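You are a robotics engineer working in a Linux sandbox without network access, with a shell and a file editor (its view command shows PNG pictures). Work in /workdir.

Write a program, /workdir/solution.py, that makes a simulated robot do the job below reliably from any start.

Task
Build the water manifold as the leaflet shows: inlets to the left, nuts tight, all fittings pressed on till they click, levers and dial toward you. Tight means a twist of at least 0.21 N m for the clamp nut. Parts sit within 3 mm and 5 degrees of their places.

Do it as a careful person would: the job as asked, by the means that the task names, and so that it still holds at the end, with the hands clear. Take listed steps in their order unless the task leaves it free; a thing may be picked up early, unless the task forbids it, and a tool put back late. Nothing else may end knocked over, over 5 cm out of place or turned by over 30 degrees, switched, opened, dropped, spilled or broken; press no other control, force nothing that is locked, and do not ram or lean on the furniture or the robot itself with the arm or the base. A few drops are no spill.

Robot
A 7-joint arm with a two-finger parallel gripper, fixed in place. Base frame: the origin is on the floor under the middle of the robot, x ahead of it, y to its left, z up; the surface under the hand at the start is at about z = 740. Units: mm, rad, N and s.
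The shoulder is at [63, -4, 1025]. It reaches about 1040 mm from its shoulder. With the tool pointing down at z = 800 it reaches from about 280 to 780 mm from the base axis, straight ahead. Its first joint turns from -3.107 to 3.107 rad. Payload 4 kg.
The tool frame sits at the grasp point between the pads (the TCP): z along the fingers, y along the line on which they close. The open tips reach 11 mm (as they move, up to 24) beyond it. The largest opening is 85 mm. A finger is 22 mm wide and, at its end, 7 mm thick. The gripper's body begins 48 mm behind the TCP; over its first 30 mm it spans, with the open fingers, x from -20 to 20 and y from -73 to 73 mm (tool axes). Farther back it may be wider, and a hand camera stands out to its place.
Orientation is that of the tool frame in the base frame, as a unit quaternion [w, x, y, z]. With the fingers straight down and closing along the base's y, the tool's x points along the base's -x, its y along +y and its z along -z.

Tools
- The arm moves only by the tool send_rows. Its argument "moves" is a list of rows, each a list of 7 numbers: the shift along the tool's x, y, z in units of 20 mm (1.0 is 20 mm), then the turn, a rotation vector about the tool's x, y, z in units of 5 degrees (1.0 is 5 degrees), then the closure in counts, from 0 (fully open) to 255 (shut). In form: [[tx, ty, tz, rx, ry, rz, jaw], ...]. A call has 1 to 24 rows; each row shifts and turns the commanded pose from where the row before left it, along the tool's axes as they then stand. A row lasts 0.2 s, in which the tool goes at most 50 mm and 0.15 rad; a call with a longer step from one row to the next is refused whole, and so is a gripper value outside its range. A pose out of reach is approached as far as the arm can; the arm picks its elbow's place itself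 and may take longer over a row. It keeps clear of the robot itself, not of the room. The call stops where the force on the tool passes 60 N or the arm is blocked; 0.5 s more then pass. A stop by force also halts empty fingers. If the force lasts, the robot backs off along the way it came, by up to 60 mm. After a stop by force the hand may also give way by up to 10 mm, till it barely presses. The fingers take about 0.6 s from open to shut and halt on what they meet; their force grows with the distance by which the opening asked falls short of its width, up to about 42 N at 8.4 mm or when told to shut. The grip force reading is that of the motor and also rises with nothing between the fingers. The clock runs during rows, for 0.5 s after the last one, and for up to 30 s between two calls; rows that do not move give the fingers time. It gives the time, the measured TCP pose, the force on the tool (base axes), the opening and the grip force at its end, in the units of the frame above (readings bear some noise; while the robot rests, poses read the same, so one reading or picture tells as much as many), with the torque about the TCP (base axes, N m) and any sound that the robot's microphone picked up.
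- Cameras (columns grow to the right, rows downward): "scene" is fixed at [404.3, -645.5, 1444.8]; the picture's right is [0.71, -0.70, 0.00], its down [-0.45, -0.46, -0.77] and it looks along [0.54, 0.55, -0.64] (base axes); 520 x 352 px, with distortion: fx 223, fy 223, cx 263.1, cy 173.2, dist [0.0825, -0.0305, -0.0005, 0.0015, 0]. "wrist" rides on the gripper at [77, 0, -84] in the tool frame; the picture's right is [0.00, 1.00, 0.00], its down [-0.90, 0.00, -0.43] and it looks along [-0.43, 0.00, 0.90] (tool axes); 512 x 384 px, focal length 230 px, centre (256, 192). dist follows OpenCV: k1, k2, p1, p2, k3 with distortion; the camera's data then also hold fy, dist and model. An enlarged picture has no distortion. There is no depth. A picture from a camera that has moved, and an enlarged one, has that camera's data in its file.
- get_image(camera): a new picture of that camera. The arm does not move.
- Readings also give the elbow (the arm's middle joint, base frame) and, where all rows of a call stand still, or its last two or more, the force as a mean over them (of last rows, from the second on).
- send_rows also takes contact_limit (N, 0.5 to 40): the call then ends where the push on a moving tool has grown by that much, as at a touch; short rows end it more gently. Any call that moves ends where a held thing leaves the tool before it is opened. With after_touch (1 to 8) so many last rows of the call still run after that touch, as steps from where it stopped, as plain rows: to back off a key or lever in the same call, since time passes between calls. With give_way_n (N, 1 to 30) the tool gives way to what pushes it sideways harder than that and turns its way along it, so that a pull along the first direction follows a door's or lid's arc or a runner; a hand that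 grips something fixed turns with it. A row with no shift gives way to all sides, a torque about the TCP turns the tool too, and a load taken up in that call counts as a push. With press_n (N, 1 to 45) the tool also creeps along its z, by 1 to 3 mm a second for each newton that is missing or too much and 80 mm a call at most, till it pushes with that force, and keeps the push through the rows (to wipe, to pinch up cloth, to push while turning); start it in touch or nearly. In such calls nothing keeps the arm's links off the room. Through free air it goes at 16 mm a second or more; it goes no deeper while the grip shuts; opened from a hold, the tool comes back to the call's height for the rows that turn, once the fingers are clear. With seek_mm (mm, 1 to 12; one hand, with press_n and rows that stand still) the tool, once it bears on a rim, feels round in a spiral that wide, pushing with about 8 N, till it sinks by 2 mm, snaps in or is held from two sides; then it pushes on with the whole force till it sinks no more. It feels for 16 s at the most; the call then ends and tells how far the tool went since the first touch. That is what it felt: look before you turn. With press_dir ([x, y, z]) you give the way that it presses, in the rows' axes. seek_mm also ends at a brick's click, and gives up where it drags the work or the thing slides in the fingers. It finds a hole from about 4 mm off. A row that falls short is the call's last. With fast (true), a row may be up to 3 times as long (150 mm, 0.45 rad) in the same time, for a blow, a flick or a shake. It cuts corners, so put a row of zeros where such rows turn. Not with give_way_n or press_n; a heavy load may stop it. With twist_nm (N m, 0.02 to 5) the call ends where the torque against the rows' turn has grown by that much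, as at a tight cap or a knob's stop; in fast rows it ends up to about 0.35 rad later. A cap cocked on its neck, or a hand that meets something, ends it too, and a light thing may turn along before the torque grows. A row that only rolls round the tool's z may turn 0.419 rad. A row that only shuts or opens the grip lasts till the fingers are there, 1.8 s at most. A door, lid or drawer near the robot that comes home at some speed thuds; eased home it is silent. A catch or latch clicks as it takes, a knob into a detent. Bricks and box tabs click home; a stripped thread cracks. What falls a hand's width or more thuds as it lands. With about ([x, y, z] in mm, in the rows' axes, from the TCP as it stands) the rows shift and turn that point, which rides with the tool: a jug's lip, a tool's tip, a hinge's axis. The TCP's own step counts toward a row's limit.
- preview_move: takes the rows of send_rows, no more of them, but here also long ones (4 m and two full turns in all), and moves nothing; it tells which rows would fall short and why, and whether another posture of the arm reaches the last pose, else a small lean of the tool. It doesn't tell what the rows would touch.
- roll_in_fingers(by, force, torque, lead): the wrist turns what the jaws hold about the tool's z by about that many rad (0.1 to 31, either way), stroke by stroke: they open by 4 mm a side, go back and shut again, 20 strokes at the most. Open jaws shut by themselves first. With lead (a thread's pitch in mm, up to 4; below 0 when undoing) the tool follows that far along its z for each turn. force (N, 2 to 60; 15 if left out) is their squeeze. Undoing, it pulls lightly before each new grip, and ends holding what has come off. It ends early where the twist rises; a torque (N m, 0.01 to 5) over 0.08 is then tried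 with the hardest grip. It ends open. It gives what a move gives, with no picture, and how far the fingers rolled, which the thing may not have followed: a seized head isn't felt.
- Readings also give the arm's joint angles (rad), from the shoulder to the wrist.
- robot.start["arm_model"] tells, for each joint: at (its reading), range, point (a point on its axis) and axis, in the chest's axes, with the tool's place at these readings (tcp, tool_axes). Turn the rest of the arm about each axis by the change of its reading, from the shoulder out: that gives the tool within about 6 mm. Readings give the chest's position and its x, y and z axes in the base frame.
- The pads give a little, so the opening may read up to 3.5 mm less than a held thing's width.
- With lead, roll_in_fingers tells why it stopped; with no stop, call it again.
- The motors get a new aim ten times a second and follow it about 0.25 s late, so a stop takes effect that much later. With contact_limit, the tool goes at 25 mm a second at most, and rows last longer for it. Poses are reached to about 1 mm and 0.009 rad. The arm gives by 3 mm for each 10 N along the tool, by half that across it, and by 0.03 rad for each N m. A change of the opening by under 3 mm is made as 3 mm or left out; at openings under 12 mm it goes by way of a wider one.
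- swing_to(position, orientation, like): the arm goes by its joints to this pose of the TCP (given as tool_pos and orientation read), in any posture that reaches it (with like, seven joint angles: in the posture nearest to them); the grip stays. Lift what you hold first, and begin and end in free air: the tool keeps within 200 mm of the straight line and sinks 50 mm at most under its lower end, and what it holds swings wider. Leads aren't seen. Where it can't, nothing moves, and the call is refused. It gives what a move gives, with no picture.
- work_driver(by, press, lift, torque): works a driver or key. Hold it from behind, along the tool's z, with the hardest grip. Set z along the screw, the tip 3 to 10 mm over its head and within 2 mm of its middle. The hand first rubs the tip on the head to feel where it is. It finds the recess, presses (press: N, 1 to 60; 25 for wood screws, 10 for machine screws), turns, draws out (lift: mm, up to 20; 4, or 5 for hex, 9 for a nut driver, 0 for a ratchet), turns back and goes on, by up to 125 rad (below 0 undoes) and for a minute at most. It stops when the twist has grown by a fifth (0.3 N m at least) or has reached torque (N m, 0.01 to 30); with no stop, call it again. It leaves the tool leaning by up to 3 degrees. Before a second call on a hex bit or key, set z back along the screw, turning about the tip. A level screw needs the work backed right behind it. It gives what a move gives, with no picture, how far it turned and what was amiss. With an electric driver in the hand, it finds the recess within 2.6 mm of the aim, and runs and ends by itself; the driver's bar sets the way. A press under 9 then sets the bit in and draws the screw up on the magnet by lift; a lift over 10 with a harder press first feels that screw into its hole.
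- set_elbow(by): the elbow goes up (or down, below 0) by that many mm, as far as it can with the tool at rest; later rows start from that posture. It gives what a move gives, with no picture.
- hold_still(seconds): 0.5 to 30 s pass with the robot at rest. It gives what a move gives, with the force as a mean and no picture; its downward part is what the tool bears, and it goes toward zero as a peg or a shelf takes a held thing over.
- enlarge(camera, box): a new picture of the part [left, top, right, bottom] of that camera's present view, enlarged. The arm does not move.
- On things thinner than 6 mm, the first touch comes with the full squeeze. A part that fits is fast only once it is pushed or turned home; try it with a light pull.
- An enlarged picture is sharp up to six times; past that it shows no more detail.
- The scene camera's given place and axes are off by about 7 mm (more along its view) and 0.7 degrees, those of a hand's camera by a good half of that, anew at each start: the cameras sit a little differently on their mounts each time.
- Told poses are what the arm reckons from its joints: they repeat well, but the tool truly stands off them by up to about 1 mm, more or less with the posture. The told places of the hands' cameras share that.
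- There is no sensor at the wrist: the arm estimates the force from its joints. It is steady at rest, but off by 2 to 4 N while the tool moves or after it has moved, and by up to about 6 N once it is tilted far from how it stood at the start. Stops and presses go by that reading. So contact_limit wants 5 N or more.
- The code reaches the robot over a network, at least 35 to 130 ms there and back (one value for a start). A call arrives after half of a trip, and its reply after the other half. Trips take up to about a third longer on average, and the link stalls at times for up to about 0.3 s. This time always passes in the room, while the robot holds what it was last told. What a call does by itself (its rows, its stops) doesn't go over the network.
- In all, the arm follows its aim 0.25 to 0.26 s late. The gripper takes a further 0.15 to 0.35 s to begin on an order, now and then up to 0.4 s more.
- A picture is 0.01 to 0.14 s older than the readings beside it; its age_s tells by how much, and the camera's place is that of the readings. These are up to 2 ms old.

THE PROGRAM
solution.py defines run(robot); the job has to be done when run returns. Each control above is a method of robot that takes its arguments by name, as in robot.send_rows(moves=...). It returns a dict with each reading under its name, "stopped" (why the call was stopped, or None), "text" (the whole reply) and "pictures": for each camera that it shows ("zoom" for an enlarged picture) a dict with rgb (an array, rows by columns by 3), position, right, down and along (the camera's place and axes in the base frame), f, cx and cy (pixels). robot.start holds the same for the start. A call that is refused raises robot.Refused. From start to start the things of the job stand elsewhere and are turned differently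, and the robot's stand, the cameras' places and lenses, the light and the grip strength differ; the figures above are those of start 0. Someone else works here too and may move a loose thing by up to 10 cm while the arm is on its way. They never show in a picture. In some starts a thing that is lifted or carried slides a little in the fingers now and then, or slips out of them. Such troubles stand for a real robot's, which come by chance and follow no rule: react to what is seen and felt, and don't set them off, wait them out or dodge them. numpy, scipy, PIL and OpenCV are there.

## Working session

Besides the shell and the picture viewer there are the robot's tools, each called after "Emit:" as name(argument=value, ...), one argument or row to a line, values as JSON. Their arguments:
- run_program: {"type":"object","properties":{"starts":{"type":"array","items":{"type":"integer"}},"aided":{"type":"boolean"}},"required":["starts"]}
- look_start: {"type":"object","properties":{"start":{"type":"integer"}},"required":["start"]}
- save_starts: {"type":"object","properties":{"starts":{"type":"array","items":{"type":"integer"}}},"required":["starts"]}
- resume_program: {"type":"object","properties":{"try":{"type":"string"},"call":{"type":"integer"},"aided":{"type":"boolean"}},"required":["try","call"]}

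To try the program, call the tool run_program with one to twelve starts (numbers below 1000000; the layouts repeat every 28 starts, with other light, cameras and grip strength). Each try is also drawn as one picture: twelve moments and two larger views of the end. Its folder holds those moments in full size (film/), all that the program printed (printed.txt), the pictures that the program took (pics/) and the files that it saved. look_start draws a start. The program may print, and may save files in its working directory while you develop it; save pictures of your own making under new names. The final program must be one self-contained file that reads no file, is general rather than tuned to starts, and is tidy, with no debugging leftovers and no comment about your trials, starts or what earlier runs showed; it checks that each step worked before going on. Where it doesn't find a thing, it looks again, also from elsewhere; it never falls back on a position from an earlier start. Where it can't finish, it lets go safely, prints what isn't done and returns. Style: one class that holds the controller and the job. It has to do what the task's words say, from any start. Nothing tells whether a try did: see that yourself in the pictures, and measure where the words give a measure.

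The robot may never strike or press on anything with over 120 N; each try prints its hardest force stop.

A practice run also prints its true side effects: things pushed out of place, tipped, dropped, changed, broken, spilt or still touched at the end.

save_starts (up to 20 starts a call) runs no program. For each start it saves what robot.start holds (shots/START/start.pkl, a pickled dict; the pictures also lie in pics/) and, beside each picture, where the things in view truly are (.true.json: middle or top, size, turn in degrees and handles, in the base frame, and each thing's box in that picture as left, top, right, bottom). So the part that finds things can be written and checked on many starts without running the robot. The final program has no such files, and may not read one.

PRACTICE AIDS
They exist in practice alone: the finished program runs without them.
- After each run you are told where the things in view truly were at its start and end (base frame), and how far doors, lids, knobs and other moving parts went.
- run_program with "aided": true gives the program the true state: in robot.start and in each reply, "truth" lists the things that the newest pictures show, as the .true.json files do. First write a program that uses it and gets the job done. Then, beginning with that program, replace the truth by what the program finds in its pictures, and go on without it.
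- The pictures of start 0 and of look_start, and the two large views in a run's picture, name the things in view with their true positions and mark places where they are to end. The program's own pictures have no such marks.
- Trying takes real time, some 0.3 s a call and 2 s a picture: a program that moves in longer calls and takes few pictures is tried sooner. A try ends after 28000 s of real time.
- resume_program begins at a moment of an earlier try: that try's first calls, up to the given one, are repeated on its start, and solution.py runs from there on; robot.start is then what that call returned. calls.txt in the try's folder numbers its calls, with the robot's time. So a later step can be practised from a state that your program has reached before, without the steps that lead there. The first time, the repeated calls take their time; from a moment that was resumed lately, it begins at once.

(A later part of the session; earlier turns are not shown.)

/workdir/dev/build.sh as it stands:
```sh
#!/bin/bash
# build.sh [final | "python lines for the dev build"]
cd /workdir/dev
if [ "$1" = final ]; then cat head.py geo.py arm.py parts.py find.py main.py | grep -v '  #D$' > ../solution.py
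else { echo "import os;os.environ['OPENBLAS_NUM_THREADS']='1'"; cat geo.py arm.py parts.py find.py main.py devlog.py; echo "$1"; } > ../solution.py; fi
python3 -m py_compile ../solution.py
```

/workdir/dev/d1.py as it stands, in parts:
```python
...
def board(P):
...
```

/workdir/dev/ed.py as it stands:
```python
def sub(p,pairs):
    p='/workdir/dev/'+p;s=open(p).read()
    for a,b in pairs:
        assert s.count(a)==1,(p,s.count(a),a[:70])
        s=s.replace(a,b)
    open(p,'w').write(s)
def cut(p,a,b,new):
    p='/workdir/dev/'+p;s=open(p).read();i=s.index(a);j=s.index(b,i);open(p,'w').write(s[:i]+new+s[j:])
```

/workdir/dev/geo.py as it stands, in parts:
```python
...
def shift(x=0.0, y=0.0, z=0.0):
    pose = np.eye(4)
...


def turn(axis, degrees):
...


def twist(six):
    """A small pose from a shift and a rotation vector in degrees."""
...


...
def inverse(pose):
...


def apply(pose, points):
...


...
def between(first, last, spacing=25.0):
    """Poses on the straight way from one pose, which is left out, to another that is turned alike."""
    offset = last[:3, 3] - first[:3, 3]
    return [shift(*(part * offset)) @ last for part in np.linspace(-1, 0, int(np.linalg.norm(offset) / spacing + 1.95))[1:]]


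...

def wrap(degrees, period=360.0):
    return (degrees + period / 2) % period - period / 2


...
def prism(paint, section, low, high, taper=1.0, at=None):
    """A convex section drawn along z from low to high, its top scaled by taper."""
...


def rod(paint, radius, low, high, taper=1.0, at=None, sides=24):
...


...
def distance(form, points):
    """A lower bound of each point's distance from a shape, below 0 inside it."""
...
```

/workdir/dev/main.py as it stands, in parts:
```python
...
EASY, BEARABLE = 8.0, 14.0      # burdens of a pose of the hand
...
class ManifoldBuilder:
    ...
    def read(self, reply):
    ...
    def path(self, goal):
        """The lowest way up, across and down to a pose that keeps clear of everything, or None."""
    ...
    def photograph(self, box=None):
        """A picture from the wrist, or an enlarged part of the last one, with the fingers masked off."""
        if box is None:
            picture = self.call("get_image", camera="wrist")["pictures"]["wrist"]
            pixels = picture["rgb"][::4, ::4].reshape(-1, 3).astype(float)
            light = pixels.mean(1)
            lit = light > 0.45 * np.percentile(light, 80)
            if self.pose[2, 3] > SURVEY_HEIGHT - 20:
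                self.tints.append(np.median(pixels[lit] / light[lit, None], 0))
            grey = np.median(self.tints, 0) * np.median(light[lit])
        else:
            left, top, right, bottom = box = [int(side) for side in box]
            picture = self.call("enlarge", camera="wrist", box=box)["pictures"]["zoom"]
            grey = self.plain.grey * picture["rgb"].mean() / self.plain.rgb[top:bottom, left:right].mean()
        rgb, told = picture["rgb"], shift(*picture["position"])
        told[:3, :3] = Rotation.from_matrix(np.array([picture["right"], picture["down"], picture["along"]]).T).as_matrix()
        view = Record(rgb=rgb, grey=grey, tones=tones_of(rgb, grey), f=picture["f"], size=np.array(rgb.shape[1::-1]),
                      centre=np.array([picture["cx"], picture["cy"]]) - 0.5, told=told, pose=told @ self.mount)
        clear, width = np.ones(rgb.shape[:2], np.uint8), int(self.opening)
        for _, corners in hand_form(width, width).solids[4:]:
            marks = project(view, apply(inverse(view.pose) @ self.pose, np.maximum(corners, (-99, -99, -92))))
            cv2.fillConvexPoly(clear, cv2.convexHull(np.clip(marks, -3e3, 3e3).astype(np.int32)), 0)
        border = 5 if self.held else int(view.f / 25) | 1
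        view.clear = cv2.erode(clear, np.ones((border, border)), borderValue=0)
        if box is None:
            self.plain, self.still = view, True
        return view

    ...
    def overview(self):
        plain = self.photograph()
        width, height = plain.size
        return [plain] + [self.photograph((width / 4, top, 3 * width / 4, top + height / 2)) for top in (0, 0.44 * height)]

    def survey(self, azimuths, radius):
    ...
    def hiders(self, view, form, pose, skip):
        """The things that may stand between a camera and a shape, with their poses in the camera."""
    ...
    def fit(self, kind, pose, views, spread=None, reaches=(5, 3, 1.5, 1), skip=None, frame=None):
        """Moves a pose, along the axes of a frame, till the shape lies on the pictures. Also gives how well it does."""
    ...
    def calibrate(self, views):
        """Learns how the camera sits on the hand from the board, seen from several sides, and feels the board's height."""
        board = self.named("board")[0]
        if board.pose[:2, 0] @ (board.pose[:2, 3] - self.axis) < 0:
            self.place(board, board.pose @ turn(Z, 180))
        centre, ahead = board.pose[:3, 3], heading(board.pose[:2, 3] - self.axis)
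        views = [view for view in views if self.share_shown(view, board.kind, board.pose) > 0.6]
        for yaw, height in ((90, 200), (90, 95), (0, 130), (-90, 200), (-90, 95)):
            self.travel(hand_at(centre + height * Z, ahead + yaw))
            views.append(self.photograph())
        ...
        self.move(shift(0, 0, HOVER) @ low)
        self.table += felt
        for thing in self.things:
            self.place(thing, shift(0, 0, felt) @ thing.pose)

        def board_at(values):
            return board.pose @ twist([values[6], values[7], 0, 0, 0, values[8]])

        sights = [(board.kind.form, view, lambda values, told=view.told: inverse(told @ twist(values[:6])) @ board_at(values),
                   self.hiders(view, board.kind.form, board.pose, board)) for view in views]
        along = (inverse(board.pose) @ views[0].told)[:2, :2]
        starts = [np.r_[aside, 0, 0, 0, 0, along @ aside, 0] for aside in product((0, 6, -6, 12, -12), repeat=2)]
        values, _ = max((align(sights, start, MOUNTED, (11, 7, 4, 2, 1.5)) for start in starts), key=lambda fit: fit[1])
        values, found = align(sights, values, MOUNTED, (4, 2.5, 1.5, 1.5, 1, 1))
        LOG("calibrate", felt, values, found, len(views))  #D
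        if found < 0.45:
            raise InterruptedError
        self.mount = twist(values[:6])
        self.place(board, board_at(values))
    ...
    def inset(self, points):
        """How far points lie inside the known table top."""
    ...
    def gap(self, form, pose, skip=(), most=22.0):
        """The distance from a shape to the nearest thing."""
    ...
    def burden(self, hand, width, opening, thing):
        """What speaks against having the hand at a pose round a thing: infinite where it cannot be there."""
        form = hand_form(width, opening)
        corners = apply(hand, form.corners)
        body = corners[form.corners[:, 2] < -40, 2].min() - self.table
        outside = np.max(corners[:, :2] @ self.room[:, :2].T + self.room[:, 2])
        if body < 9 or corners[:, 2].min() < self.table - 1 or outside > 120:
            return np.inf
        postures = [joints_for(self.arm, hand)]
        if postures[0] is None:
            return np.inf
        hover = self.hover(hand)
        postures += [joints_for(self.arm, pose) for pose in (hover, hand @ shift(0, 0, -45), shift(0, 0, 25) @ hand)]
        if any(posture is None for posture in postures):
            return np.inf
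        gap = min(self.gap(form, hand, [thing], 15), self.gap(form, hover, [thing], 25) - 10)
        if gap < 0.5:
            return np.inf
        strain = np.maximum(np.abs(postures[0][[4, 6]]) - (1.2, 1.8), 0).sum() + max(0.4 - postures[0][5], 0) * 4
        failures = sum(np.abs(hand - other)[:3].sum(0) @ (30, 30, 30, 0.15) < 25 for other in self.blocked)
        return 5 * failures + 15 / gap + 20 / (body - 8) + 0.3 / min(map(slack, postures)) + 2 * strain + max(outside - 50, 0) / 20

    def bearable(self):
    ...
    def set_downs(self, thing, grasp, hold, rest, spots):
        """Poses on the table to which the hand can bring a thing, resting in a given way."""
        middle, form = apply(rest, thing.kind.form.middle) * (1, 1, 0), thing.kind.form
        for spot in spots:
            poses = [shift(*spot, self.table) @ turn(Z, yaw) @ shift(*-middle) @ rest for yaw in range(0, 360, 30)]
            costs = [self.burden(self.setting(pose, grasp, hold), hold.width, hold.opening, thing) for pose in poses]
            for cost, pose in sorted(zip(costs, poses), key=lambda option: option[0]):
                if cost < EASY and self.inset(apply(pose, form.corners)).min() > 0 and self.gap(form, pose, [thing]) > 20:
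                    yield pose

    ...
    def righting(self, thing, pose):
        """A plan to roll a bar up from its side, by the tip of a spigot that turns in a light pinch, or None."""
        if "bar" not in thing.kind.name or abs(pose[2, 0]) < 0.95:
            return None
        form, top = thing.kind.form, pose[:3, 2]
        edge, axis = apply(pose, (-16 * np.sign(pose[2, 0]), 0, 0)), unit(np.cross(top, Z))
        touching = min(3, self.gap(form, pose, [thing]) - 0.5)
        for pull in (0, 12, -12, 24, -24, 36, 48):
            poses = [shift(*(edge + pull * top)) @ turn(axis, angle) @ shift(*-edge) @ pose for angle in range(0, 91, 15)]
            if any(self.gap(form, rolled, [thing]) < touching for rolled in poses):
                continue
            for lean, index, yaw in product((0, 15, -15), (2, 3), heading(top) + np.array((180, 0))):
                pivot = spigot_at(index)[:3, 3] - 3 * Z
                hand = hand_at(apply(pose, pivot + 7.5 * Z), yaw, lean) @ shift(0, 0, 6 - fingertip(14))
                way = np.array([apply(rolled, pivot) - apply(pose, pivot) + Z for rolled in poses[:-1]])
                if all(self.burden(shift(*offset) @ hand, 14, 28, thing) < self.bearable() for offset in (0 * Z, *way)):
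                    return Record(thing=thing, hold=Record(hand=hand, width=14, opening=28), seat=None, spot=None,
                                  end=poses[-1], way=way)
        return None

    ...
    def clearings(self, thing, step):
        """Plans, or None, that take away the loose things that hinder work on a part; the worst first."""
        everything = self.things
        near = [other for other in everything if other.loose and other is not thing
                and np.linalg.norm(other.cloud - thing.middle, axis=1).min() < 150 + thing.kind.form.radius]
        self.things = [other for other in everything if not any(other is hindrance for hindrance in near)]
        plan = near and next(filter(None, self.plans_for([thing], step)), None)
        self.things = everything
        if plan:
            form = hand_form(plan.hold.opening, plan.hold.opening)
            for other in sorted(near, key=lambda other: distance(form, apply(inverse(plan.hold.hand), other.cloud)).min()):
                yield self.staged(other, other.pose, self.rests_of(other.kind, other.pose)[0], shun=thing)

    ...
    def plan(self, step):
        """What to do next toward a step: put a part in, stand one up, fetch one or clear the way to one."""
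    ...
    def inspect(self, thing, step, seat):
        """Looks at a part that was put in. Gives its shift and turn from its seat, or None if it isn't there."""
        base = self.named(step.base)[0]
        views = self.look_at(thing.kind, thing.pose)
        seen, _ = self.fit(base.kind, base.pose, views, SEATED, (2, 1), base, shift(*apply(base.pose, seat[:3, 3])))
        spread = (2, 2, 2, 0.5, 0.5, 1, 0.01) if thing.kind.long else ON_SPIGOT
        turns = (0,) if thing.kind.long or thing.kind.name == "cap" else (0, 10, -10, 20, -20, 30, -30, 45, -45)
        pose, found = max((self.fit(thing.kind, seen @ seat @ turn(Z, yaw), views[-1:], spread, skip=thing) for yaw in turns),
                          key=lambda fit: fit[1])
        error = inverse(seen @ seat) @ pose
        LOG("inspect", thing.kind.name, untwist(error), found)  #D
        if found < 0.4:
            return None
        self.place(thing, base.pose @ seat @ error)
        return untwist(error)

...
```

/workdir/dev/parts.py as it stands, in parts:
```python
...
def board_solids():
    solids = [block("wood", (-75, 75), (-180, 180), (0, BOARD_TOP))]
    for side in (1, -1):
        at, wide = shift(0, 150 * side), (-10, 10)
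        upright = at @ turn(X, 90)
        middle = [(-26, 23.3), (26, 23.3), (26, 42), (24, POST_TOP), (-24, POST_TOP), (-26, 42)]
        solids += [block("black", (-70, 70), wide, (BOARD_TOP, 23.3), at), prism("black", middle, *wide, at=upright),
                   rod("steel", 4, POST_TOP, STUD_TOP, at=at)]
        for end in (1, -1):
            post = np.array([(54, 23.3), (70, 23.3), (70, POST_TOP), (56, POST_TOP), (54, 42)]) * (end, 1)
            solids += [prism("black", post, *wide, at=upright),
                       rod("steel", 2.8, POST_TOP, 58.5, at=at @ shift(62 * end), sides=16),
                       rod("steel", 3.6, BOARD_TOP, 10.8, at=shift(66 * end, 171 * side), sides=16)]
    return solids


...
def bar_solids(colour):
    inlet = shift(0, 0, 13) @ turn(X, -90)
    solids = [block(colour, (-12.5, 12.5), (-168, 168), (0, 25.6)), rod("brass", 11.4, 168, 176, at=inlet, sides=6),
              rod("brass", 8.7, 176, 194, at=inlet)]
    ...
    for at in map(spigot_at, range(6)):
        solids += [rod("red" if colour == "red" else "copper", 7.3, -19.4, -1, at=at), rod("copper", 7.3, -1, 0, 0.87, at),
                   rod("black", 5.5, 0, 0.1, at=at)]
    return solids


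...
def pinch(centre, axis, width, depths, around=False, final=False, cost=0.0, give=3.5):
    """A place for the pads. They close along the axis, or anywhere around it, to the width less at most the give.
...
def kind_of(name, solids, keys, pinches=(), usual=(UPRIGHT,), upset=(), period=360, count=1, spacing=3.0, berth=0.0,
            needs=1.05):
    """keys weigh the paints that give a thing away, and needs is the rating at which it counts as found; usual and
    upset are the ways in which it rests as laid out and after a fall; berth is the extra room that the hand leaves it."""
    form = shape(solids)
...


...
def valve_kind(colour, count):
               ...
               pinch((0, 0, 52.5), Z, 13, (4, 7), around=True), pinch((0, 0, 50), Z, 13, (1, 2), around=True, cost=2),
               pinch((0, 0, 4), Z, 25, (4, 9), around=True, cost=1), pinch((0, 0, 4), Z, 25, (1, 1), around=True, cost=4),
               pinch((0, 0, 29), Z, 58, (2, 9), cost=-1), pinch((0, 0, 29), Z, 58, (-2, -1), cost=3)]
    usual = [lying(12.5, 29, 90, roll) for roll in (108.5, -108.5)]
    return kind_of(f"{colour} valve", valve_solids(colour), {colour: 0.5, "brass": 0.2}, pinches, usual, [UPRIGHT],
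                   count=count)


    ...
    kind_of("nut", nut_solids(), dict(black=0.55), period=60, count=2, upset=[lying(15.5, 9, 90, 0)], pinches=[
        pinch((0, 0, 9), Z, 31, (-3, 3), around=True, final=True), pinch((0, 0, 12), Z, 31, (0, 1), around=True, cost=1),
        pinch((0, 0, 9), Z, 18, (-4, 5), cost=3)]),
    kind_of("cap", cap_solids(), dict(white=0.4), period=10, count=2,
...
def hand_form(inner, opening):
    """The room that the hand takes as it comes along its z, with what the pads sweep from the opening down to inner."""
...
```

```bash
cd /workdir; python3 - <<'E'
import sys;sys.path.insert(0,'dev')
from ed import *
sub('geo.py',[("""    return [shift(*(part * offset)) @ last for part in np.linspace(-1, 0, int(np.linalg.norm(offset) / spacing + 1.95))[1:]]""",
"""    parts = np.linspace(-1, 0, int(np.linalg.norm(offset) / spacing + 1.95))[1:]
    return [shift(*(part * offset)) @ last for part in parts]"""),
("""def wrap(degrees, period=360.0):
    return (degrees + period / 2) % period - period / 2""","""def wrap(degrees):
    return (degrees + 180) % 360 - 180""")])
sub('parts.py',[("""        solids += [rod("red" if colour == "red" else "copper", 7.3, -19.4, -1, at=at), rod("copper", 7.3, -1, 0, 0.87, at),
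                   rod("black", 5.5, 0, 0.1, at=at)]""","""        solids += [rod("red" if colour == "red" else "copper", 7.3, -19.4, -1, at=at),
                   rod("copper", 7.3, -1, 0, 0.87, at), rod("black", 5.5, 0, 0.1, at=at)]"""),
("""    \"\"\"keys weigh the paints that give a thing away, and needs is the rating at which it counts as found; usual and
    upset are the ways in which it rests as laid out and after a fall; berth is the extra room that the hand leaves it.\"\"\"""",
"""    \"\"\"What is known of one kind of thing.

    keys weigh the paints that give it away, and needs is the rating at which it counts as found; usual and upset are
    the ways in which it rests as laid out and after a fall; berth is the extra room that the hand leaves it.
    \"\"\""""),
("""               pinch((0, 0, 4), Z, 25, (4, 9), around=True, cost=1), pinch((0, 0, 4), Z, 25, (1, 1), around=True, cost=4),
""","""               pinch((0, 0, 4), Z, 25, (4, 9), around=True, cost=1),
               pinch((0, 0, 4), Z, 25, (1, 1), around=True, cost=4),
"""),
("""        pinch((0, 0, 9), Z, 31, (-3, 3), around=True, final=True), pinch((0, 0, 12), Z, 31, (0, 1), around=True, cost=1),
        pinch((0, 0, 9), Z, 18, (-4, 5), cost=3)]),""","""        pinch((0, 0, 9), Z, 31, (-3, 3), around=True, final=True),
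        pinch((0, 0, 12), Z, 31, (0, 1), around=True, cost=1), pinch((0, 0, 9), Z, 18, (-4, 5), cost=3)]),"""),
("""        upright = at @ turn(X, 90)
""","""        across = at @ turn(X, 90)
"""),("""prism("black", middle, *wide, at=upright)""","""prism("black", middle, *wide, at=across)"""),
("""prism("black", post, *wide, at=upright)""","""prism("black", post, *wide, at=across)"""),
])
sub('main.py',[("""        rgb, told = picture["rgb"], shift(*picture["position"])
        told[:3, :3] = Rotation.from_matrix(np.array([picture["right"], picture["down"], picture["along"]]).T).as_matrix()
""","""        rgb, told = picture["rgb"], shift(*picture["position"])
        axes = np.array([picture["right"], picture["down"], picture["along"]]).T
        told[:3, :3] = Rotation.from_matrix(axes).as_matrix()
"""),
("""        return [plain] + [self.photograph((width / 4, top, 3 * width / 4, top + height / 2)) for top in (0, 0.44 * height)]
""","""        boxes = [(width / 4, top, 3 * width / 4, top + height / 2) for top in (0, 0.44 * height)]
        return [plain] + [self.photograph(box) for box in boxes]
"""),
('''"""Learns how the camera sits on the hand from the board, seen from several sides, and feels the board's height."""''',
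 '''"""Feels the board's height, and learns from several views of it how the camera sits on the hand."""'''),
("""        sights = [(board.kind.form, view, lambda values, told=view.told: inverse(told @ twist(values[:6])) @ board_at(values),
                   self.hiders(view, board.kind.form, board.pose, board)) for view in views]
""","""        def in_camera(view, values):
            return inverse(view.told @ twist(values[:6])) @ board_at(values)

        form = board.kind.form
        sights = [(form, view, partial(in_camera, view), self.hiders(view, form, board.pose, board)) for view in views]
"""),
("""        return 5 * failures + 15 / gap + 20 / (body - 8) + 0.3 / min(map(slack, postures)) + 2 * strain + max(outside - 50, 0) / 20
""","""        tightness = 15 / gap + 20 / (body - 8) + max(outside - 50, 0) / 20
        return tightness + 0.3 / min(map(slack, postures)) + 2 * strain + 5 * failures
"""),
("""                if cost < EASY and self.inset(apply(pose, form.corners)).min() > 0 and self.gap(form, pose, [thing]) > 20:
""","""                if (cost < EASY and self.inset(apply(pose, form.corners)).min() > 0
                        and self.gap(form, pose, [thing]) > 20):
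"""),
("""            poses = [shift(*(edge + pull * top)) @ turn(axis, angle) @ shift(*-edge) @ pose for angle in range(0, 91, 15)]
""","""            poses = [shift(*(edge + pull * top)) @ turn(axis, angle) @ shift(*-edge) @ pose
                     for angle in range(0, 91, 15)]
"""),
("""            form = hand_form(plan.hold.opening, plan.hold.opening)
            for other in sorted(near, key=lambda other: distance(form, apply(inverse(plan.hold.hand), other.cloud)).min()):
""","""            form, back = hand_form(plan.hold.opening, plan.hold.opening), inverse(plan.hold.hand)
            for other in sorted(near, key=lambda other: distance(form, apply(back, other.cloud)).min()):
"""),
("""        pose, found = max((self.fit(thing.kind, seen @ seat @ turn(Z, yaw), views[-1:], spread, skip=thing) for yaw in turns),
                          key=lambda fit: fit[1])
""","""        fits = [self.fit(thing.kind, seen @ seat @ turn(Z, yaw), views[-1:], spread, skip=thing) for yaw in turns]
        pose, found = max(fits, key=lambda fit: fit[1])
"""),
])
E
grep -n "wrap(" dev/*.py | grep -v final_034 | cut -c1-170; dev/build.sh final; awk 'length>120{print FILENAME":"FNR": "length": "$0}' solution.py
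python3 - <<'E'
import ast,re
src=open('/workdir/solution.py').read();t=ast.parse(src)
names=set()
for n in ast.walk(t):
    if isinstance(n,(ast.FunctionDef,ast.ClassDef)): names.add(n.name)
    if isinstance(n,ast.Import): names|={(a.asname or a.name) for a in n.names}
    if isinstance(n,ast.ImportFrom): names|={(a.asname or a.name) for a in n.names}
for n in t.body:
    if isinstance(n,ast.Assign):
        for x in ast.walk(n.targets[0]):
            if isinstance(x,ast.Name): names.add(x.id)
print([n for n in names if len(re.findall(r'\b'+n+r'\b',src))<2])
for f in ast.walk(t):
    if isinstance(f,ast.FunctionDef):
        st={x.id for x in ast.walk(f) if isinstance(x,ast.Name) and isinstance(x.ctx,ast.Store)}|{a.arg for a in f.args.args}
        ld={x.id for x in ast.walk(f) if isinstance(x,ast.Name) and isinstance(x.ctx,ast.Load)}
        if st-ld-{'_','self'}: print(f.name,st-ld)
E
grep -n "DEV\|LOG" solution.py
```

```text
dev/geo.py:66:def wrap(degrees):
dev/main.py:683:                cost = hold.cost + burden + abs(wrap(heading(hand[:3, 0]) - ahead)) / 200
dev/main.py:752:        for yaw, pull in product(sorted(yaws, key=lambda yaw: abs(wrap(yaw - outward))), (40, 70, 20, 100, 130, 160)):
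dev/main.py:756:            if (self.inset(apply(end, form.middle)) < 40 and abs(wrap(yaw - outward)) > 30
['__init__', 'run']
```

```bash
cd /workdir; cp solution.py dev/final_042.py; rm -rf /tmp/dev_bak_2030; cp -r dev /tmp/dev_bak_2030; df -h /workdir | tail -1; du -sh runs
```

```text
/dev/vda        252G   20G   62G  25% /
17G	runs
```

Emit:
run_program(
  starts=[87,88,89,90,91,92,93,94,95,96,97,98],
)

```text
start 87: the program ran to its end; ended at 1941 s after 1104 calls; force stops 0; side effects: none; picture: runs/042_start87/film.png
truly, at the start (base frame, mm): red manifold bar middle [625.0, -47.0, 762.0], turned -90.0 degrees; blue manifold bar middle [560.0, -16.0, 762.0], turned 94.0 degrees; clamp strap middle [649.0, 316.0, 745.0], turned -75.0 degrees; clamp strap middle [466.0, -529.0, 745.0], turned -69.0 degrees; red push-fit valve middle [581.0, 442.0, 751.0], turned -115.0 degrees; red push-fit valve middle [445.0, 359.0, 751.0], turned -126.0 degrees; white stop cap middle [552.0, 294.0, 753.0], turned -161.0 degrees; red push-fit valve middle [471.0, 270.0, 751.0], turned 10.0 degrees; red push-fit valve middle [434.0, 184.0, 751.0], turned 12.0 degrees; white stop cap middle [336.0, 43.0, 753.0], turned 40.0 degrees; blue push-fit valve middle [359.0, -22.0, 751.0], turned 1.0 degrees; blue push-fit valve middle [413.0, -322.0, 751.0], turned 25.0 degrees; blue push-fit valve middle [336.0, -392.0, 751.0], turned 9.0 degrees; pressure gauge middle [345.0, -497.0, 751.0], turned 128.0 degrees; blue push-fit valve middle [316.0, -279.0, 751.0], turned 106.0 degrees; blue push-fit valve middle [677.0, 24.0, 751.0], turned 95.0 degrees
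truly, at the end (base frame, mm): red manifold bar middle [501.0, -37.0, 786.0], turned -90.0 degrees; blue manifold bar middle [420.0, -36.0, 786.0], turned -90.0 degrees; clamp strap middle [461.0, 100.0, 795.0], turned -180.0 degrees; clamp strap middle [461.0, -200.0, 795.0], turned 0.0 degrees; red push-fit valve middle [494.0, -117.0, 822.0], turned -89.0 degrees; red push-fit valve middle [494.0, -72.0, 822.0], turned -91.0 degrees; white stop cap middle [501.0, -160.0, 806.0], turned 137.0 degrees; red push-fit valve middle [494.0, 60.0, 822.0], turned -91.0 degrees; red push-fit valve middle [494.0, 16.0, 822.0], turned -91.0 degrees; white stop cap middle [501.0, -28.0, 806.0], turned -20.0 degrees; blue push-fit valve middle [414.0, 61.0, 822.0], turned -90.0 degrees; blue push-fit valve middle [414.0, 17.0, 822.0], turned -89.0 degrees; blue push-fit valve middle [413.0, -115.0, 822.0], turned -89.0 degrees; pressure gauge middle [420.0, -71.0, 827.0], turned -90.0 degrees; blue push-fit valve middle [414.0, -27.0, 823.0], turned -90.0 degrees; blue push-fit valve middle [413.0, -159.0, 822.0], turned -88.0 degrees

start 88: the program ran to its end; ended at 1922 s after 1128 calls; force stops 0; side effects: none; picture: runs/042_start88/film.png
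truly, at the start (base frame, mm): red manifold bar middle [487.0, 466.0, 762.0], turned -46.0 degrees; blue manifold bar middle [464.0, 413.0, 762.0], turned -46.0 degrees; clamp strap middle [275.0, 672.0, 745.0], turned -173.0 degrees; clamp strap middle [779.0, 306.0, 745.0], turned -76.0 degrees; red push-fit valve middle [218.0, 318.0, 751.0], turned -6.0 degrees; red push-fit valve middle [125.0, 484.0, 751.0], turned 85.0 degrees; white stop cap middle [199.0, 747.0, 753.0], turned -20.0 degrees; red push-fit valve middle [8.0, 535.0, 751.0], turned 3.0 degrees; red push-fit valve middle [105.0, 594.0, 751.0], turned 42.0 degrees; white stop cap middle [-44.0, 678.0, 753.0], turned 72.0 degrees; blue push-fit valve middle [629.0, 250.0, 751.0], turned -62.0 degrees; blue push-fit valve middle [582.0, 177.0, 751.0], turned -43.0 degrees; blue push-fit valve middle [511.0, 135.0, 751.0], turned -49.0 degrees; pressure gauge middle [608.0, 410.0, 751.0], turned -64.0 degrees; blue push-fit valve middle [719.0, 164.0, 751.0], turned 131.0 degrees; blue push-fit valve middle [426.0, 168.0, 751.0], turned 139.0 degrees
truly, at the end (base frame, mm): red manifold bar middle [381.0, 398.0, 786.0], turned -45.0 degrees; blue manifold bar middle [323.0, 342.0, 786.0], turned -45.0 degrees; clamp strap middle [255.0, 467.0, 795.0], turned -135.0 degrees; clamp strap middle [468.0, 254.0, 795.0], turned -135.0 degrees; red push-fit valve middle [339.0, 431.0, 822.0], turned -43.0 degrees; red push-fit valve middle [401.0, 369.0, 822.0], turned -43.0 degrees; white stop cap middle [468.0, 311.0, 806.0], turned 91.0 degrees; red push-fit valve middle [432.0, 337.0, 822.0], turned -44.0 degrees; red push-fit valve middle [308.0, 462.0, 822.0], turned -43.0 degrees; white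 stop cap middle [374.0, 404.0, 806.0], turned 179.0 degrees; blue push-fit valve middle [312.0, 343.0, 822.0], turned -45.0 degrees; blue push-fit valve middle [250.0, 406.0, 822.0], turned -44.0 degrees; blue push-fit valve middle [281.0, 375.0, 822.0], turned -45.0 degrees; pressure gauge middle [348.0, 317.0, 827.0], turned -45.0 degrees; blue push-fit valve middle [405.0, 250.0, 822.0], turned -44.0 degrees; blue push-fit valve middle [375.0, 281.0, 822.0], turned -45.0 degrees

start 89: the program ran to its end; ended at 2022 s after 1172 calls; force stops 0; side effects: none; picture: runs/042_start89/film.png
truly, at the start (base frame, mm): red manifold bar middle [624.0, 31.0, 762.0], turned -90.0 degrees; blue manifold bar middle [571.0, 53.0, 762.0], turned -90.0 degrees; clamp strap middle [389.0, 288.0, 745.0], turned -20.0 degrees; clamp strap middle [414.0, -458.0, 745.0], turned 91.0 degrees; red push-fit valve middle [361.0, 102.0, 751.0], turned 166.0 degrees; red push-fit valve middle [548.0, 329.0, 751.0], turned 96.0 degrees; white stop cap middle [402.0, 407.0, 753.0], turned 121.0 degrees; red push-fit valve middle [521.0, 454.0, 751.0], turned 131.0 degrees; red push-fit valve middle [704.0, 381.0, 751.0], turned 3.0 degrees; white stop cap middle [309.0, 176.0, 753.0], turned -66.0 degrees; blue push-fit valve middle [510.0, -219.0, 751.0], turned 154.0 degrees; blue push-fit valve middle [622.0, -192.0, 751.0], turned 66.0 degrees; blue push-fit valve middle [331.0, -110.0, 751.0], turned 135.0 degrees; pressure gauge middle [704.0, -213.0, 751.0], turned -161.0 degrees; blue push-fit valve middle [571.0, -437.0, 751.0], turned 122.0 degrees; blue push-fit valve middle [525.0, -300.0, 751.0], turned 3.0 degrees
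truly, at the end (base frame, mm): red manifold bar middle [501.0, 62.0, 786.0], turned -90.0 degrees; blue manifold bar middle [420.0, 63.0, 786.0], turned -90.0 degrees; clamp strap middle [460.0, 200.0, 795.0], turned 0.0 degrees; clamp strap middle [460.0, -100.0, 795.0], turned 180.0 degrees; red push-fit valve middle [494.0, 159.0, 822.0], turned -92.0 degrees; red push-fit valve middle [494.0, 27.0, 822.0], turned -91.0 degrees; white stop cap middle [501.0, -61.0, 806.0], turned -150.0 degrees; red push-fit valve middle [494.0, -17.0, 822.0], turned -89.0 degrees; red push-fit valve middle [494.0, 115.0, 822.0], turned -88.0 degrees; white stop cap middle [501.0, 71.0, 806.0], turned -3.0 degrees; blue push-fit valve middle [413.0, 160.0, 822.0], turned -90.0 degrees; blue push-fit valve middle [414.0, -16.0, 822.0], turned -90.0 degrees; blue push-fit valve middle [413.0, 72.0, 822.0], turned -90.0 degrees; pressure gauge middle [420.0, 28.0, 827.0], turned -90.0 degrees; blue push-fit valve middle [413.0, -60.0, 822.0], turned -90.0 degrees; blue push-fit valve middle [413.0, 116.0, 822.0], turned -90.0 degrees

start 90: the program ran to its end; ended at 2238 s after 1298 calls; force stops 0; side effects: none; picture: runs/042_start90/film.png
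truly, at the start (base frame, mm): red manifold bar middle [475.0, 550.0, 762.0], turned -45.0 degrees; blue manifold bar middle [435.0, 510.0, 762.0], turned -45.0 degrees; clamp strap middle [126.0, 809.0, 745.0], turned 156.0 degrees; clamp strap middle [746.0, 198.0, 745.0], turned -61.0 degrees; red push-fit valve middle [178.0, 602.0, 751.0], turned 93.0 degrees; red push-fit valve middle [221.0, 849.0, 751.0], turned -132.0 degrees; white stop cap middle [428.0, 694.0, 753.0], turned -75.0 degrees; red push-fit valve middle [127.0, 647.0, 751.0], turned -61.0 degrees; red push-fit valve middle [241.0, 409.0, 751.0], turned -5.0 degrees; white stop cap middle [45.0, 656.0, 753.0], turned -10.0 degrees; blue push-fit valve middle [567.0, 110.0, 751.0], turned 91.0 degrees; blue push-fit valve middle [729.0, 367.0, 751.0], turned 131.0 degrees; blue push-fit valve middle [574.0, 254.0, 751.0], turned 112.0 degrees; pressure gauge middle [401.0, 200.0, 751.0], turned -155.0 degrees; blue push-fit valve middle [476.0, 128.0, 751.0], turned -96.0 degrees; blue push-fit valve middle [496.0, 646.0, 751.0], turned 65.0 degrees
truly, at the end (base frame, mm): red manifold bar middle [380.0, 470.0, 786.0], turned -45.0 degrees; blue manifold bar middle [322.0, 412.0, 786.0], turned -45.0 degrees; clamp strap middle [467.0, 326.0, 795.0], turned 45.0 degrees; clamp strap middle [255.0, 538.0, 795.0], turned 45.0 degrees; red push-fit valve middle [400.0, 440.0, 822.0], turned -43.0 degrees; red push-fit valve middle [431.0, 409.0, 822.0], turned -43.0 degrees; white stop cap middle [467.0, 383.0, 806.0], turned -150.0 degrees; red push-fit valve middle [307.0, 534.0, 822.0], turned -46.0 degrees; red push-fit valve middle [338.0, 503.0, 822.0], turned -45.0 degrees; white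 stop cap middle [373.0, 476.0, 806.0], turned 93.0 degrees; blue push-fit valve middle [249.0, 477.0, 822.0], turned -46.0 degrees; blue push-fit valve middle [405.0, 321.0, 822.0], turned -45.0 degrees; blue push-fit valve middle [311.0, 414.0, 822.0], turned -45.0 degrees; pressure gauge middle [347.0, 388.0, 827.0], turned -45.0 degrees; blue push-fit valve middle [373.0, 352.0, 822.0], turned -45.0 degrees; blue push-fit valve middle [280.0, 445.0, 822.0], turned -43.0 degrees

start 91: the program ran to its end; ended at 2034 s after 1160 calls; force stops 0; side effects: none; picture: runs/042_start91/film.png
truly, at the start (base frame, mm): red manifold bar middle [663.0, -299.0, 762.0], turned 84.0 degrees; blue manifold bar middle [581.0, 82.0, 762.0], turned -89.0 degrees; clamp strap middle [617.0, 419.0, 745.0], turned 9.0 degrees; clamp strap middle [567.0, -204.0, 745.0], turned -79.0 degrees; red push-fit valve middle [353.0, 183.0, 751.0], turned -55.0 degrees; red push-fit valve middle [382.0, 517.0, 751.0], turned 114.0 degrees; white stop cap middle [322.0, 399.0, 753.0], turned 42.0 degrees; red push-fit valve middle [419.0, 401.0, 751.0], turned 78.0 degrees; red push-fit valve middle [748.0, 490.0, 751.0], turned 20.0 degrees; white stop cap middle [671.0, 273.0, 753.0], turned -159.0 degrees; blue push-fit valve middle [364.0, 7.0, 753.0], turned -163.0 degrees; blue push-fit valve middle [347.0, -297.0, 751.0], turned -137.0 degrees; blue push-fit valve middle [486.0, -271.0, 751.0], turned 144.0 degrees; pressure gauge middle [417.0, -180.0, 751.0], turned -100.0 degrees; blue push-fit valve middle [389.0, -384.0, 751.0], turned 8.0 degrees; blue push-fit valve middle [671.0, 13.0, 751.0], turned -42.0 degrees
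truly, at the end (base frame, mm): red manifold bar middle [500.0, 113.0, 786.0], turned -90.0 degrees; blue manifold bar middle [419.0, 114.0, 786.0], turned -90.0 degrees; clamp strap middle [461.0, -50.0, 795.0], turned 0.0 degrees; clamp strap middle [461.0, 251.0, 795.0], turned 0.0 degrees; red push-fit valve middle [494.0, 210.0, 822.0], turned -88.0 degrees; red push-fit valve middle [494.0, 78.0, 822.0], turned -90.0 degrees; white stop cap middle [501.0, -10.0, 806.0], turned 100.0 degrees; red push-fit valve middle [494.0, 166.0, 822.0], turned -90.0 degrees; red push-fit valve middle [494.0, 34.0, 822.0], turned -91.0 degrees; white stop cap middle [500.0, 122.0, 806.0], turned 170.0 degrees; blue push-fit valve middle [413.0, 123.0, 822.0], turned -90.0 degrees; blue push-fit valve middle [413.0, 35.0, 822.0], turned -90.0 degrees; blue push-fit valve middle [413.0, 167.0, 822.0], turned -90.0 degrees; pressure gauge middle [419.0, 79.0, 827.0], turned -90.0 degrees; blue push-fit valve middle [413.0, -9.0, 822.0], turned -90.0 degrees; blue push-fit valve middle [413.0, 211.0, 822.0], turned -89.0 degrees

start 92: the program ran to its end; ended at 1845 s after 1080 calls; force stops 0; side effects: none; picture: runs/042_start92/film.png
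truly, at the start (base frame, mm): red manifold bar middle [644.0, -46.0, 762.0], turned -99.0 degrees; blue manifold bar middle [568.0, -47.0, 762.0], turned -90.0 degrees; clamp strap middle [676.0, 231.0, 745.0], turned 34.0 degrees; clamp strap middle [591.0, -322.0, 745.0], turned -95.0 degrees; red push-fit valve middle [552.0, 229.0, 751.0], turned 142.0 degrees; red push-fit valve middle [601.0, 359.0, 751.0], turned 98.0 degrees; white stop cap middle [435.0, 284.0, 753.0], turned 10.0 degrees; red push-fit valve middle [331.0, 241.0, 751.0], turned -59.0 degrees; red push-fit valve middle [332.0, -33.0, 751.0], turned 80.0 degrees; white stop cap middle [431.0, 173.0, 753.0], turned 90.0 degrees; blue push-fit valve middle [524.0, -264.0, 751.0], turned -10.0 degrees; blue push-fit valve middle [469.0, -442.0, 751.0], turned -12.0 degrees; blue push-fit valve middle [391.0, -374.0, 751.0], turned 65.0 degrees; pressure gauge middle [491.0, -612.0, 751.0], turned 103.0 degrees; blue push-fit valve middle [423.0, -293.0, 751.0], turned -167.0 degrees; blue push-fit valve middle [632.0, -559.0, 751.0], turned -43.0 degrees
truly, at the end (base frame, mm): red manifold bar middle [501.0, -36.0, 786.0], turned -90.0 degrees; blue manifold bar middle [420.0, -37.0, 786.0], turned -90.0 degrees; clamp strap middle [461.0, -200.0, 795.0], turned 0.0 degrees; clamp strap middle [461.0, 101.0, 795.0], turned 0.0 degrees; red push-fit valve middle [494.0, 16.0, 822.0], turned -88.0 degrees; red push-fit valve middle [494.0, -115.0, 822.0], turned -88.0 degrees; white stop cap middle [501.0, -159.0, 806.0], turned -47.0 degrees; red push-fit valve middle [494.0, -72.0, 822.0], turned -88.0 degrees; red push-fit valve middle [494.0, 61.0, 822.0], turned -89.0 degrees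; white stop cap middle [501.0, -27.0, 806.0], turned -60.0 degrees; blue push-fit valve middle [413.0, 60.0, 822.0], turned -90.0 degrees; blue push-fit valve middle [413.0, 16.0, 822.0], turned -90.0 degrees; blue push-fit valve middle [413.0, -28.0, 822.0], turned -90.0 degrees; pressure gauge middle [420.0, -72.0, 827.0], turned -90.0 degrees; blue push-fit valve middle [413.0, -116.0, 822.0], turned -90.0 degrees; blue push-fit valve middle [413.0, -160.0, 822.0], turned -90.0 degrees

start 93: the program ran to its end; ended at 1879 s after 1055 calls; force stops 0; side effects: none; picture: runs/042_start93/film.png
truly, at the start (base frame, mm): red manifold bar middle [577.0, 459.0, 762.0], turned 131.0 degrees; blue manifold bar middle [481.0, 435.0, 762.0], turned -42.0 degrees; clamp strap middle [332.0, 740.0, 745.0], turned -106.0 degrees; clamp strap middle [500.0, 97.0, 745.0], turned -12.0 degrees; red push-fit valve middle [242.0, 342.0, 751.0], turned 66.0 degrees; red push-fit valve middle [209.0, 753.0, 751.0], turned -28.0 degrees; white stop cap middle [228.0, 587.0, 753.0], turned -16.0 degrees; red push-fit valve middle [123.0, 522.0, 751.0], turned -131.0 degrees; red push-fit valve middle [107.0, 408.0, 751.0], turned -160.0 degrees; white stop cap middle [-54.0, 625.0, 753.0], turned 115.0 degrees; blue push-fit valve middle [577.0, -5.0, 751.0], turned -114.0 degrees; blue push-fit valve middle [827.0, 324.0, 751.0], turned -113.0 degrees; blue push-fit valve middle [866.0, 173.0, 751.0], turned 57.0 degrees; pressure gauge middle [588.0, 191.0, 751.0], turned -176.0 degrees; blue push-fit valve middle [346.0, 255.0, 753.0], turned -121.0 degrees; blue push-fit valve middle [677.0, 150.0, 751.0], turned -156.0 degrees
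truly, at the end (base frame, mm): red manifold bar middle [380.0, 398.0, 786.0], turned -45.0 degrees; blue manifold bar middle [322.0, 342.0, 786.0], turned -45.0 degrees; clamp strap middle [468.0, 255.0, 795.0], turned -135.0 degrees; clamp strap middle [255.0, 467.0, 795.0], turned 45.0 degrees; red push-fit valve middle [431.0, 338.0, 822.0], turned -45.0 degrees; red push-fit valve middle [400.0, 369.0, 822.0], turned -47.0 degrees; white stop cap middle [373.0, 405.0, 806.0], turned -61.0 degrees; red push-fit valve middle [307.0, 463.0, 822.0], turned -47.0 degrees; red push-fit valve middle [338.0, 431.0, 822.0], turned -45.0 degrees; white stop cap middle [467.0, 311.0, 806.0], turned -144.0 degrees; blue push-fit valve middle [249.0, 406.0, 822.0], turned -46.0 degrees; blue push-fit valve middle [312.0, 344.0, 822.0], turned -45.0 degrees; blue push-fit valve middle [374.0, 282.0, 822.0], turned -46.0 degrees; pressure gauge middle [588.0, 191.0, 751.0], turned -176.0 degrees; blue push-fit valve middle [346.0, 255.0, 753.0], turned -121.0 degrees; blue push-fit valve middle [281.0, 375.0, 822.0], turned -45.0 degrees
Not finished: no blue valve is to be found. Still to be put in: blue valve, gauge

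start 94: the program ran to its end; ended at 2136 s after 1232 calls; force stops 0; side effects: none; picture: runs/042_start94/film.png
truly, at the start (base frame, mm): red manifold bar middle [578.0, 470.0, 762.0], turned -45.0 degrees; blue manifold bar middle [462.0, 503.0, 762.0], turned -48.0 degrees; clamp strap middle [129.0, 728.0, 745.0], turned 143.0 degrees; clamp strap middle [730.0, -29.0, 745.0], turned 59.0 degrees; red push-fit valve middle [97.0, 528.0, 751.0], turned -174.0 degrees; red push-fit valve middle [255.0, 745.0, 751.0], turned -92.0 degrees; white stop cap middle [50.0, 617.0, 753.0], turned -9.0 degrees; red push-fit valve middle [256.0, 487.0, 751.0], turned 62.0 degrees; red push-fit valve middle [155.0, 807.0, 751.0], turned -99.0 degrees; white stop cap middle [297.0, 689.0, 753.0], turned -138.0 degrees; blue push-fit valve middle [429.0, 229.0, 753.0], turned -119.0 degrees; blue push-fit valve middle [597.0, 76.0, 751.0], turned -44.0 degrees; blue push-fit valve middle [538.0, 161.0, 751.0], turned -20.0 degrees; pressure gauge middle [465.0, 135.0, 751.0], turned 160.0 degrees; blue push-fit valve middle [753.0, 244.0, 751.0], turned -157.0 degrees; blue push-fit valve middle [714.0, 154.0, 751.0], turned 113.0 degrees
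truly, at the end (base frame, mm): red manifold bar middle [450.0, 399.0, 786.0], turned -45.0 degrees; blue manifold bar middle [393.0, 342.0, 786.0], turned -45.0 degrees; clamp strap middle [326.0, 467.0, 795.0], turned -135.0 degrees; clamp strap middle [537.0, 256.0, 795.0], turned 45.0 degrees; red push-fit valve middle [377.0, 463.0, 822.0], turned -45.0 degrees; red push-fit valve middle [470.0, 370.0, 822.0], turned -45.0 degrees; white stop cap middle [444.0, 406.0, 806.0], turned -26.0 degrees; red push-fit valve middle [408.0, 432.0, 822.0], turned -45.0 degrees; red push-fit valve middle [501.0, 339.0, 822.0], turned -45.0 degrees; white stop cap middle [537.0, 312.0, 806.0], turned -151.0 degrees; blue push-fit valve middle [382.0, 344.0, 822.0], turned -44.0 degrees; blue push-fit valve middle [351.0, 375.0, 822.0], turned -45.0 degrees; blue push-fit valve middle [320.0, 406.0, 822.0], turned -46.0 degrees; pressure gauge middle [418.0, 318.0, 827.0], turned -44.0 degrees; blue push-fit valve middle [445.0, 282.0, 822.0], turned -45.0 degrees; blue push-fit valve middle [476.0, 251.0, 822.0], turned -45.0 degrees

start 95: the program ran to its end; ended at 2026 s after 1202 calls; force stops 0; side effects: none; picture: runs/042_start95/film.png
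truly, at the start (base frame, mm): red manifold bar middle [767.0, 78.0, 762.0], turned -104.0 degrees; blue manifold bar middle [673.0, 55.0, 762.0], turned 91.0 degrees; clamp strap middle [640.0, 417.0, 745.0], turned 69.0 degrees; clamp strap middle [693.0, -306.0, 745.0], turned 90.0 degrees; red push-fit valve middle [451.0, 394.0, 751.0], turned 114.0 degrees; red push-fit valve middle [550.0, 354.0, 751.0], turned 23.0 degrees; white stop cap middle [573.0, 480.0, 753.0], turned -83.0 degrees; red push-fit valve middle [747.0, 552.0, 751.0], turned -171.0 degrees; red push-fit valve middle [817.0, 391.0, 751.0], turned -76.0 degrees; white stop cap middle [670.0, 525.0, 753.0], turned 125.0 degrees; blue push-fit valve middle [464.0, -469.0, 751.0], turned -65.0 degrees; blue push-fit valve middle [546.0, -335.0, 751.0], turned 95.0 degrees; blue push-fit valve middle [458.0, -125.0, 751.0], turned 164.0 degrees; pressure gauge middle [572.0, -221.0, 751.0], turned 127.0 degrees; blue push-fit valve middle [608.0, -487.0, 751.0], turned 120.0 degrees; blue push-fit valve middle [804.0, -169.0, 751.0], turned 96.0 degrees
truly, at the end (base frame, mm): red manifold bar middle [600.0, 64.0, 786.0], turned -90.0 degrees; blue manifold bar middle [520.0, 63.0, 786.0], turned -90.0 degrees; clamp strap middle [561.0, 200.0, 795.0], turned 0.0 degrees; clamp strap middle [561.0, -99.0, 795.0], turned 180.0 degrees; red push-fit valve middle [594.0, 117.0, 822.0], turned -89.0 degrees; red push-fit valve middle [594.0, 161.0, 822.0], turned -90.0 degrees; white stop cap middle [600.0, 73.0, 806.0], turned -19.0 degrees; red push-fit valve middle [594.0, -15.0, 822.0], turned -89.0 degrees; red push-fit valve middle [594.0, 29.0, 822.0], turned -91.0 degrees; white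 stop cap middle [600.0, -59.0, 806.0], turned 58.0 degrees; blue push-fit valve middle [514.0, -16.0, 822.0], turned -90.0 degrees; blue push-fit valve middle [514.0, 72.0, 822.0], turned -90.0 degrees; blue push-fit valve middle [514.0, 160.0, 822.0], turned -89.0 degrees; pressure gauge middle [520.0, 28.0, 827.0], turned -90.0 degrees; blue push-fit valve middle [514.0, -60.0, 822.0], turned -90.0 degrees; blue push-fit valve middle [514.0, 116.0, 822.0], turned -91.0 degrees

start 96: the program ran to its end; ended at 2150 s after 1339 calls; force stops 0; side effects: none; picture: runs/042_start96/film.png
truly, at the start (base frame, mm): red manifold bar middle [629.0, -41.0, 762.0], turned -92.0 degrees; blue manifold bar middle [566.0, -71.0, 762.0], turned -90.0 degrees; clamp strap middle [658.0, 250.0, 745.0], turned -57.0 degrees; clamp strap middle [760.0, -426.0, 745.0], turned -69.0 degrees; red push-fit valve middle [506.0, 392.0, 751.0], turned -132.0 degrees; red push-fit valve middle [508.0, 162.0, 751.0], turned -76.0 degrees; white stop cap middle [433.0, 252.0, 753.0], turned 162.0 degrees; red push-fit valve middle [375.0, 316.0, 751.0], turned 4.0 degrees; red push-fit valve middle [324.0, 114.0, 751.0], turned 175.0 degrees; white stop cap middle [441.0, 175.0, 753.0], turned 145.0 degrees; blue push-fit valve middle [639.0, -366.0, 751.0], turned -20.0 degrees; blue push-fit valve middle [324.0, -313.0, 751.0], turned -96.0 degrees; blue push-fit valve middle [536.0, -597.0, 751.0], turned -30.0 degrees; pressure gauge middle [345.0, -519.0, 751.0], turned 58.0 degrees; blue push-fit valve middle [383.0, -415.0, 751.0], turned 51.0 degrees; blue push-fit valve middle [522.0, -375.0, 751.0], turned -122.0 degrees
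truly, at the end (base frame, mm): red manifold bar middle [499.0, -87.0, 786.0], turned -90.0 degrees; blue manifold bar middle [419.0, -87.0, 786.0], turned -90.0 degrees; clamp strap middle [460.0, 50.0, 795.0], turned -180.0 degrees; clamp strap middle [460.0, -250.0, 795.0], turned -1.0 degrees; red push-fit valve middle [493.0, -165.0, 822.0], turned -91.0 degrees; red push-fit valve middle [493.0, -34.0, 822.0], turned -89.0 degrees; white stop cap middle [499.0, -210.0, 806.0], turned 102.0 degrees; red push-fit valve middle [493.0, 10.0, 822.0], turned -90.0 degrees; red push-fit valve middle [493.0, -121.0, 822.0], turned -91.0 degrees; white stop cap middle [499.0, -78.0, 806.0], turned -31.0 degrees; blue push-fit valve middle [413.0, -166.0, 822.0], turned -90.0 degrees; blue push-fit valve middle [413.0, 10.0, 822.0], turned -89.0 degrees; blue push-fit valve middle [413.0, -210.0, 822.0], turned -89.0 degrees; pressure gauge middle [419.0, -122.0, 827.0], turned -91.0 degrees; blue push-fit valve middle [413.0, -34.0, 822.0], turned -90.0 degrees; blue push-fit valve middle [413.0, -78.0, 822.0], turned -88.0 degrees

start 97: the program ran to its end; ended at 2007 s after 1192 calls; force stops 0; side effects: none; picture: runs/042_start97/film.png
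truly, at the start (base frame, mm): red manifold bar middle [327.0, 154.0, 762.0], turned -95.0 degrees; blue manifold bar middle [595.0, 27.0, 762.0], turned -86.0 degrees; clamp strap middle [758.0, 281.0, 745.0], turned -173.0 degrees; clamp strap middle [571.0, -324.0, 745.0], turned -102.0 degrees; red push-fit valve middle [577.0, 243.0, 751.0], turned -87.0 degrees; red push-fit valve middle [660.0, 349.0, 751.0], turned 1.0 degrees; white stop cap middle [722.0, 404.0, 753.0], turned 37.0 degrees; red push-fit valve middle [344.0, 389.0, 751.0], turned 89.0 degrees; red push-fit valve middle [403.0, 501.0, 751.0], turned -116.0 degrees; white stop cap middle [428.0, 419.0, 753.0], turned -177.0 degrees; blue push-fit valve middle [446.0, -210.0, 751.0], turned -69.0 degrees; blue push-fit valve middle [371.0, -191.0, 751.0], turned -16.0 degrees; blue push-fit valve middle [485.0, -449.0, 751.0], turned 126.0 degrees; pressure gauge middle [672.0, -162.0, 751.0], turned -26.0 degrees; blue push-fit valve middle [642.0, -389.0, 751.0], turned -137.0 degrees; blue push-fit valve middle [578.0, -522.0, 751.0], turned 5.0 degrees
truly, at the end (base frame, mm): red manifold bar middle [501.0, 14.0, 786.0], turned -90.0 degrees; blue manifold bar middle [420.0, 14.0, 786.0], turned -90.0 degrees; clamp strap middle [461.0, -150.0, 795.0], turned -180.0 degrees; clamp strap middle [461.0, 150.0, 795.0], turned 0.0 degrees; red push-fit valve middle [494.0, 111.0, 822.0], turned -90.0 degrees; red push-fit valve middle [494.0, 67.0, 822.0], turned -89.0 degrees; white stop cap middle [501.0, -109.0, 806.0], turned 102.0 degrees; red push-fit valve middle [494.0, -21.0, 822.0], turned -91.0 degrees; red push-fit valve middle [494.0, -65.0, 822.0], turned -92.0 degrees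; white stop cap middle [501.0, 23.0, 806.0], turned 120.0 degrees; blue push-fit valve middle [413.0, 67.0, 822.0], turned -89.0 degrees; blue push-fit valve middle [413.0, 110.0, 822.0], turned -90.0 degrees; blue push-fit valve middle [414.0, -65.0, 822.0], turned -91.0 degrees; pressure gauge middle [420.0, -21.0, 827.0], turned -90.0 degrees; blue push-fit valve middle [414.0, 23.0, 822.0], turned -90.0 degrees; blue push-fit valve middle [414.0, -109.0, 822.0], turned -90.0 degrees

start 98: the program ran to its end; ended at 2086 s after 1161 calls; force stops 0; side effects: none; picture: runs/042_start98/film.png
truly, at the start (base frame, mm): red manifold bar middle [637.0, -182.0, 762.0], turned -90.0 degrees; blue manifold bar middle [568.0, -197.0, 762.0], turned -90.0 degrees; clamp strap middle [523.0, 83.0, 745.0], turned -84.0 degrees; clamp strap middle [638.0, -636.0, 745.0], turned 16.0 degrees; red push-fit valve middle [740.0, 53.0, 751.0], turned 81.0 degrees; red push-fit valve middle [333.0, -16.0, 751.0], turned 129.0 degrees; white stop cap middle [673.0, 265.0, 753.0], turned 170.0 degrees; red push-fit valve middle [381.0, 91.0, 751.0], turned -156.0 degrees; red push-fit valve middle [685.0, 155.0, 751.0], turned 145.0 degrees; white stop cap middle [333.0, -101.0, 753.0], turned 139.0 degrees; blue push-fit valve middle [323.0, -411.0, 751.0], turned -134.0 degrees; blue push-fit valve middle [500.0, -637.0, 751.0], turned 1.0 degrees; blue push-fit valve middle [520.0, -479.0, 751.0], turned -171.0 degrees; pressure gauge middle [433.0, -431.0, 751.0], turned 84.0 degrees; blue push-fit valve middle [522.0, -407.0, 751.0], turned -97.0 degrees; blue push-fit valve middle [403.0, -661.0, 751.0], turned -96.0 degrees
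truly, at the end (base frame, mm): red manifold bar middle [501.0, -187.0, 786.0], turned -90.0 degrees; blue manifold bar middle [420.0, -186.0, 786.0], turned -90.0 degrees; clamp strap middle [461.0, -51.0, 795.0], turned 0.0 degrees; clamp strap middle [461.0, -350.0, 795.0], turned 0.0 degrees; red push-fit valve middle [495.0, -222.0, 822.0], turned -91.0 degrees; red push-fit valve middle [494.0, -134.0, 822.0], turned -90.0 degrees; white stop cap middle [501.0, -310.0, 806.0], turned 169.0 degrees; red push-fit valve middle [494.0, -90.0, 822.0], turned -91.0 degrees; red push-fit valve middle [495.0, -266.0, 822.0], turned -91.0 degrees; white stop cap middle [501.0, -178.0, 806.0], turned 77.0 degrees; blue push-fit valve middle [413.0, -177.0, 822.0], turned -91.0 degrees; blue push-fit valve middle [413.0, -309.0, 822.0], turned -90.0 degrees; blue push-fit valve middle [414.0, -89.0, 822.0], turned -91.0 degrees; pressure gauge middle [420.0, -221.0, 827.0], turned -90.0 degrees; blue push-fit valve middle [413.0, -133.0, 822.0], turned -89.0 degrees; blue push-fit valve middle [414.0, -265.0, 822.0], turned -91.0 degrees
```

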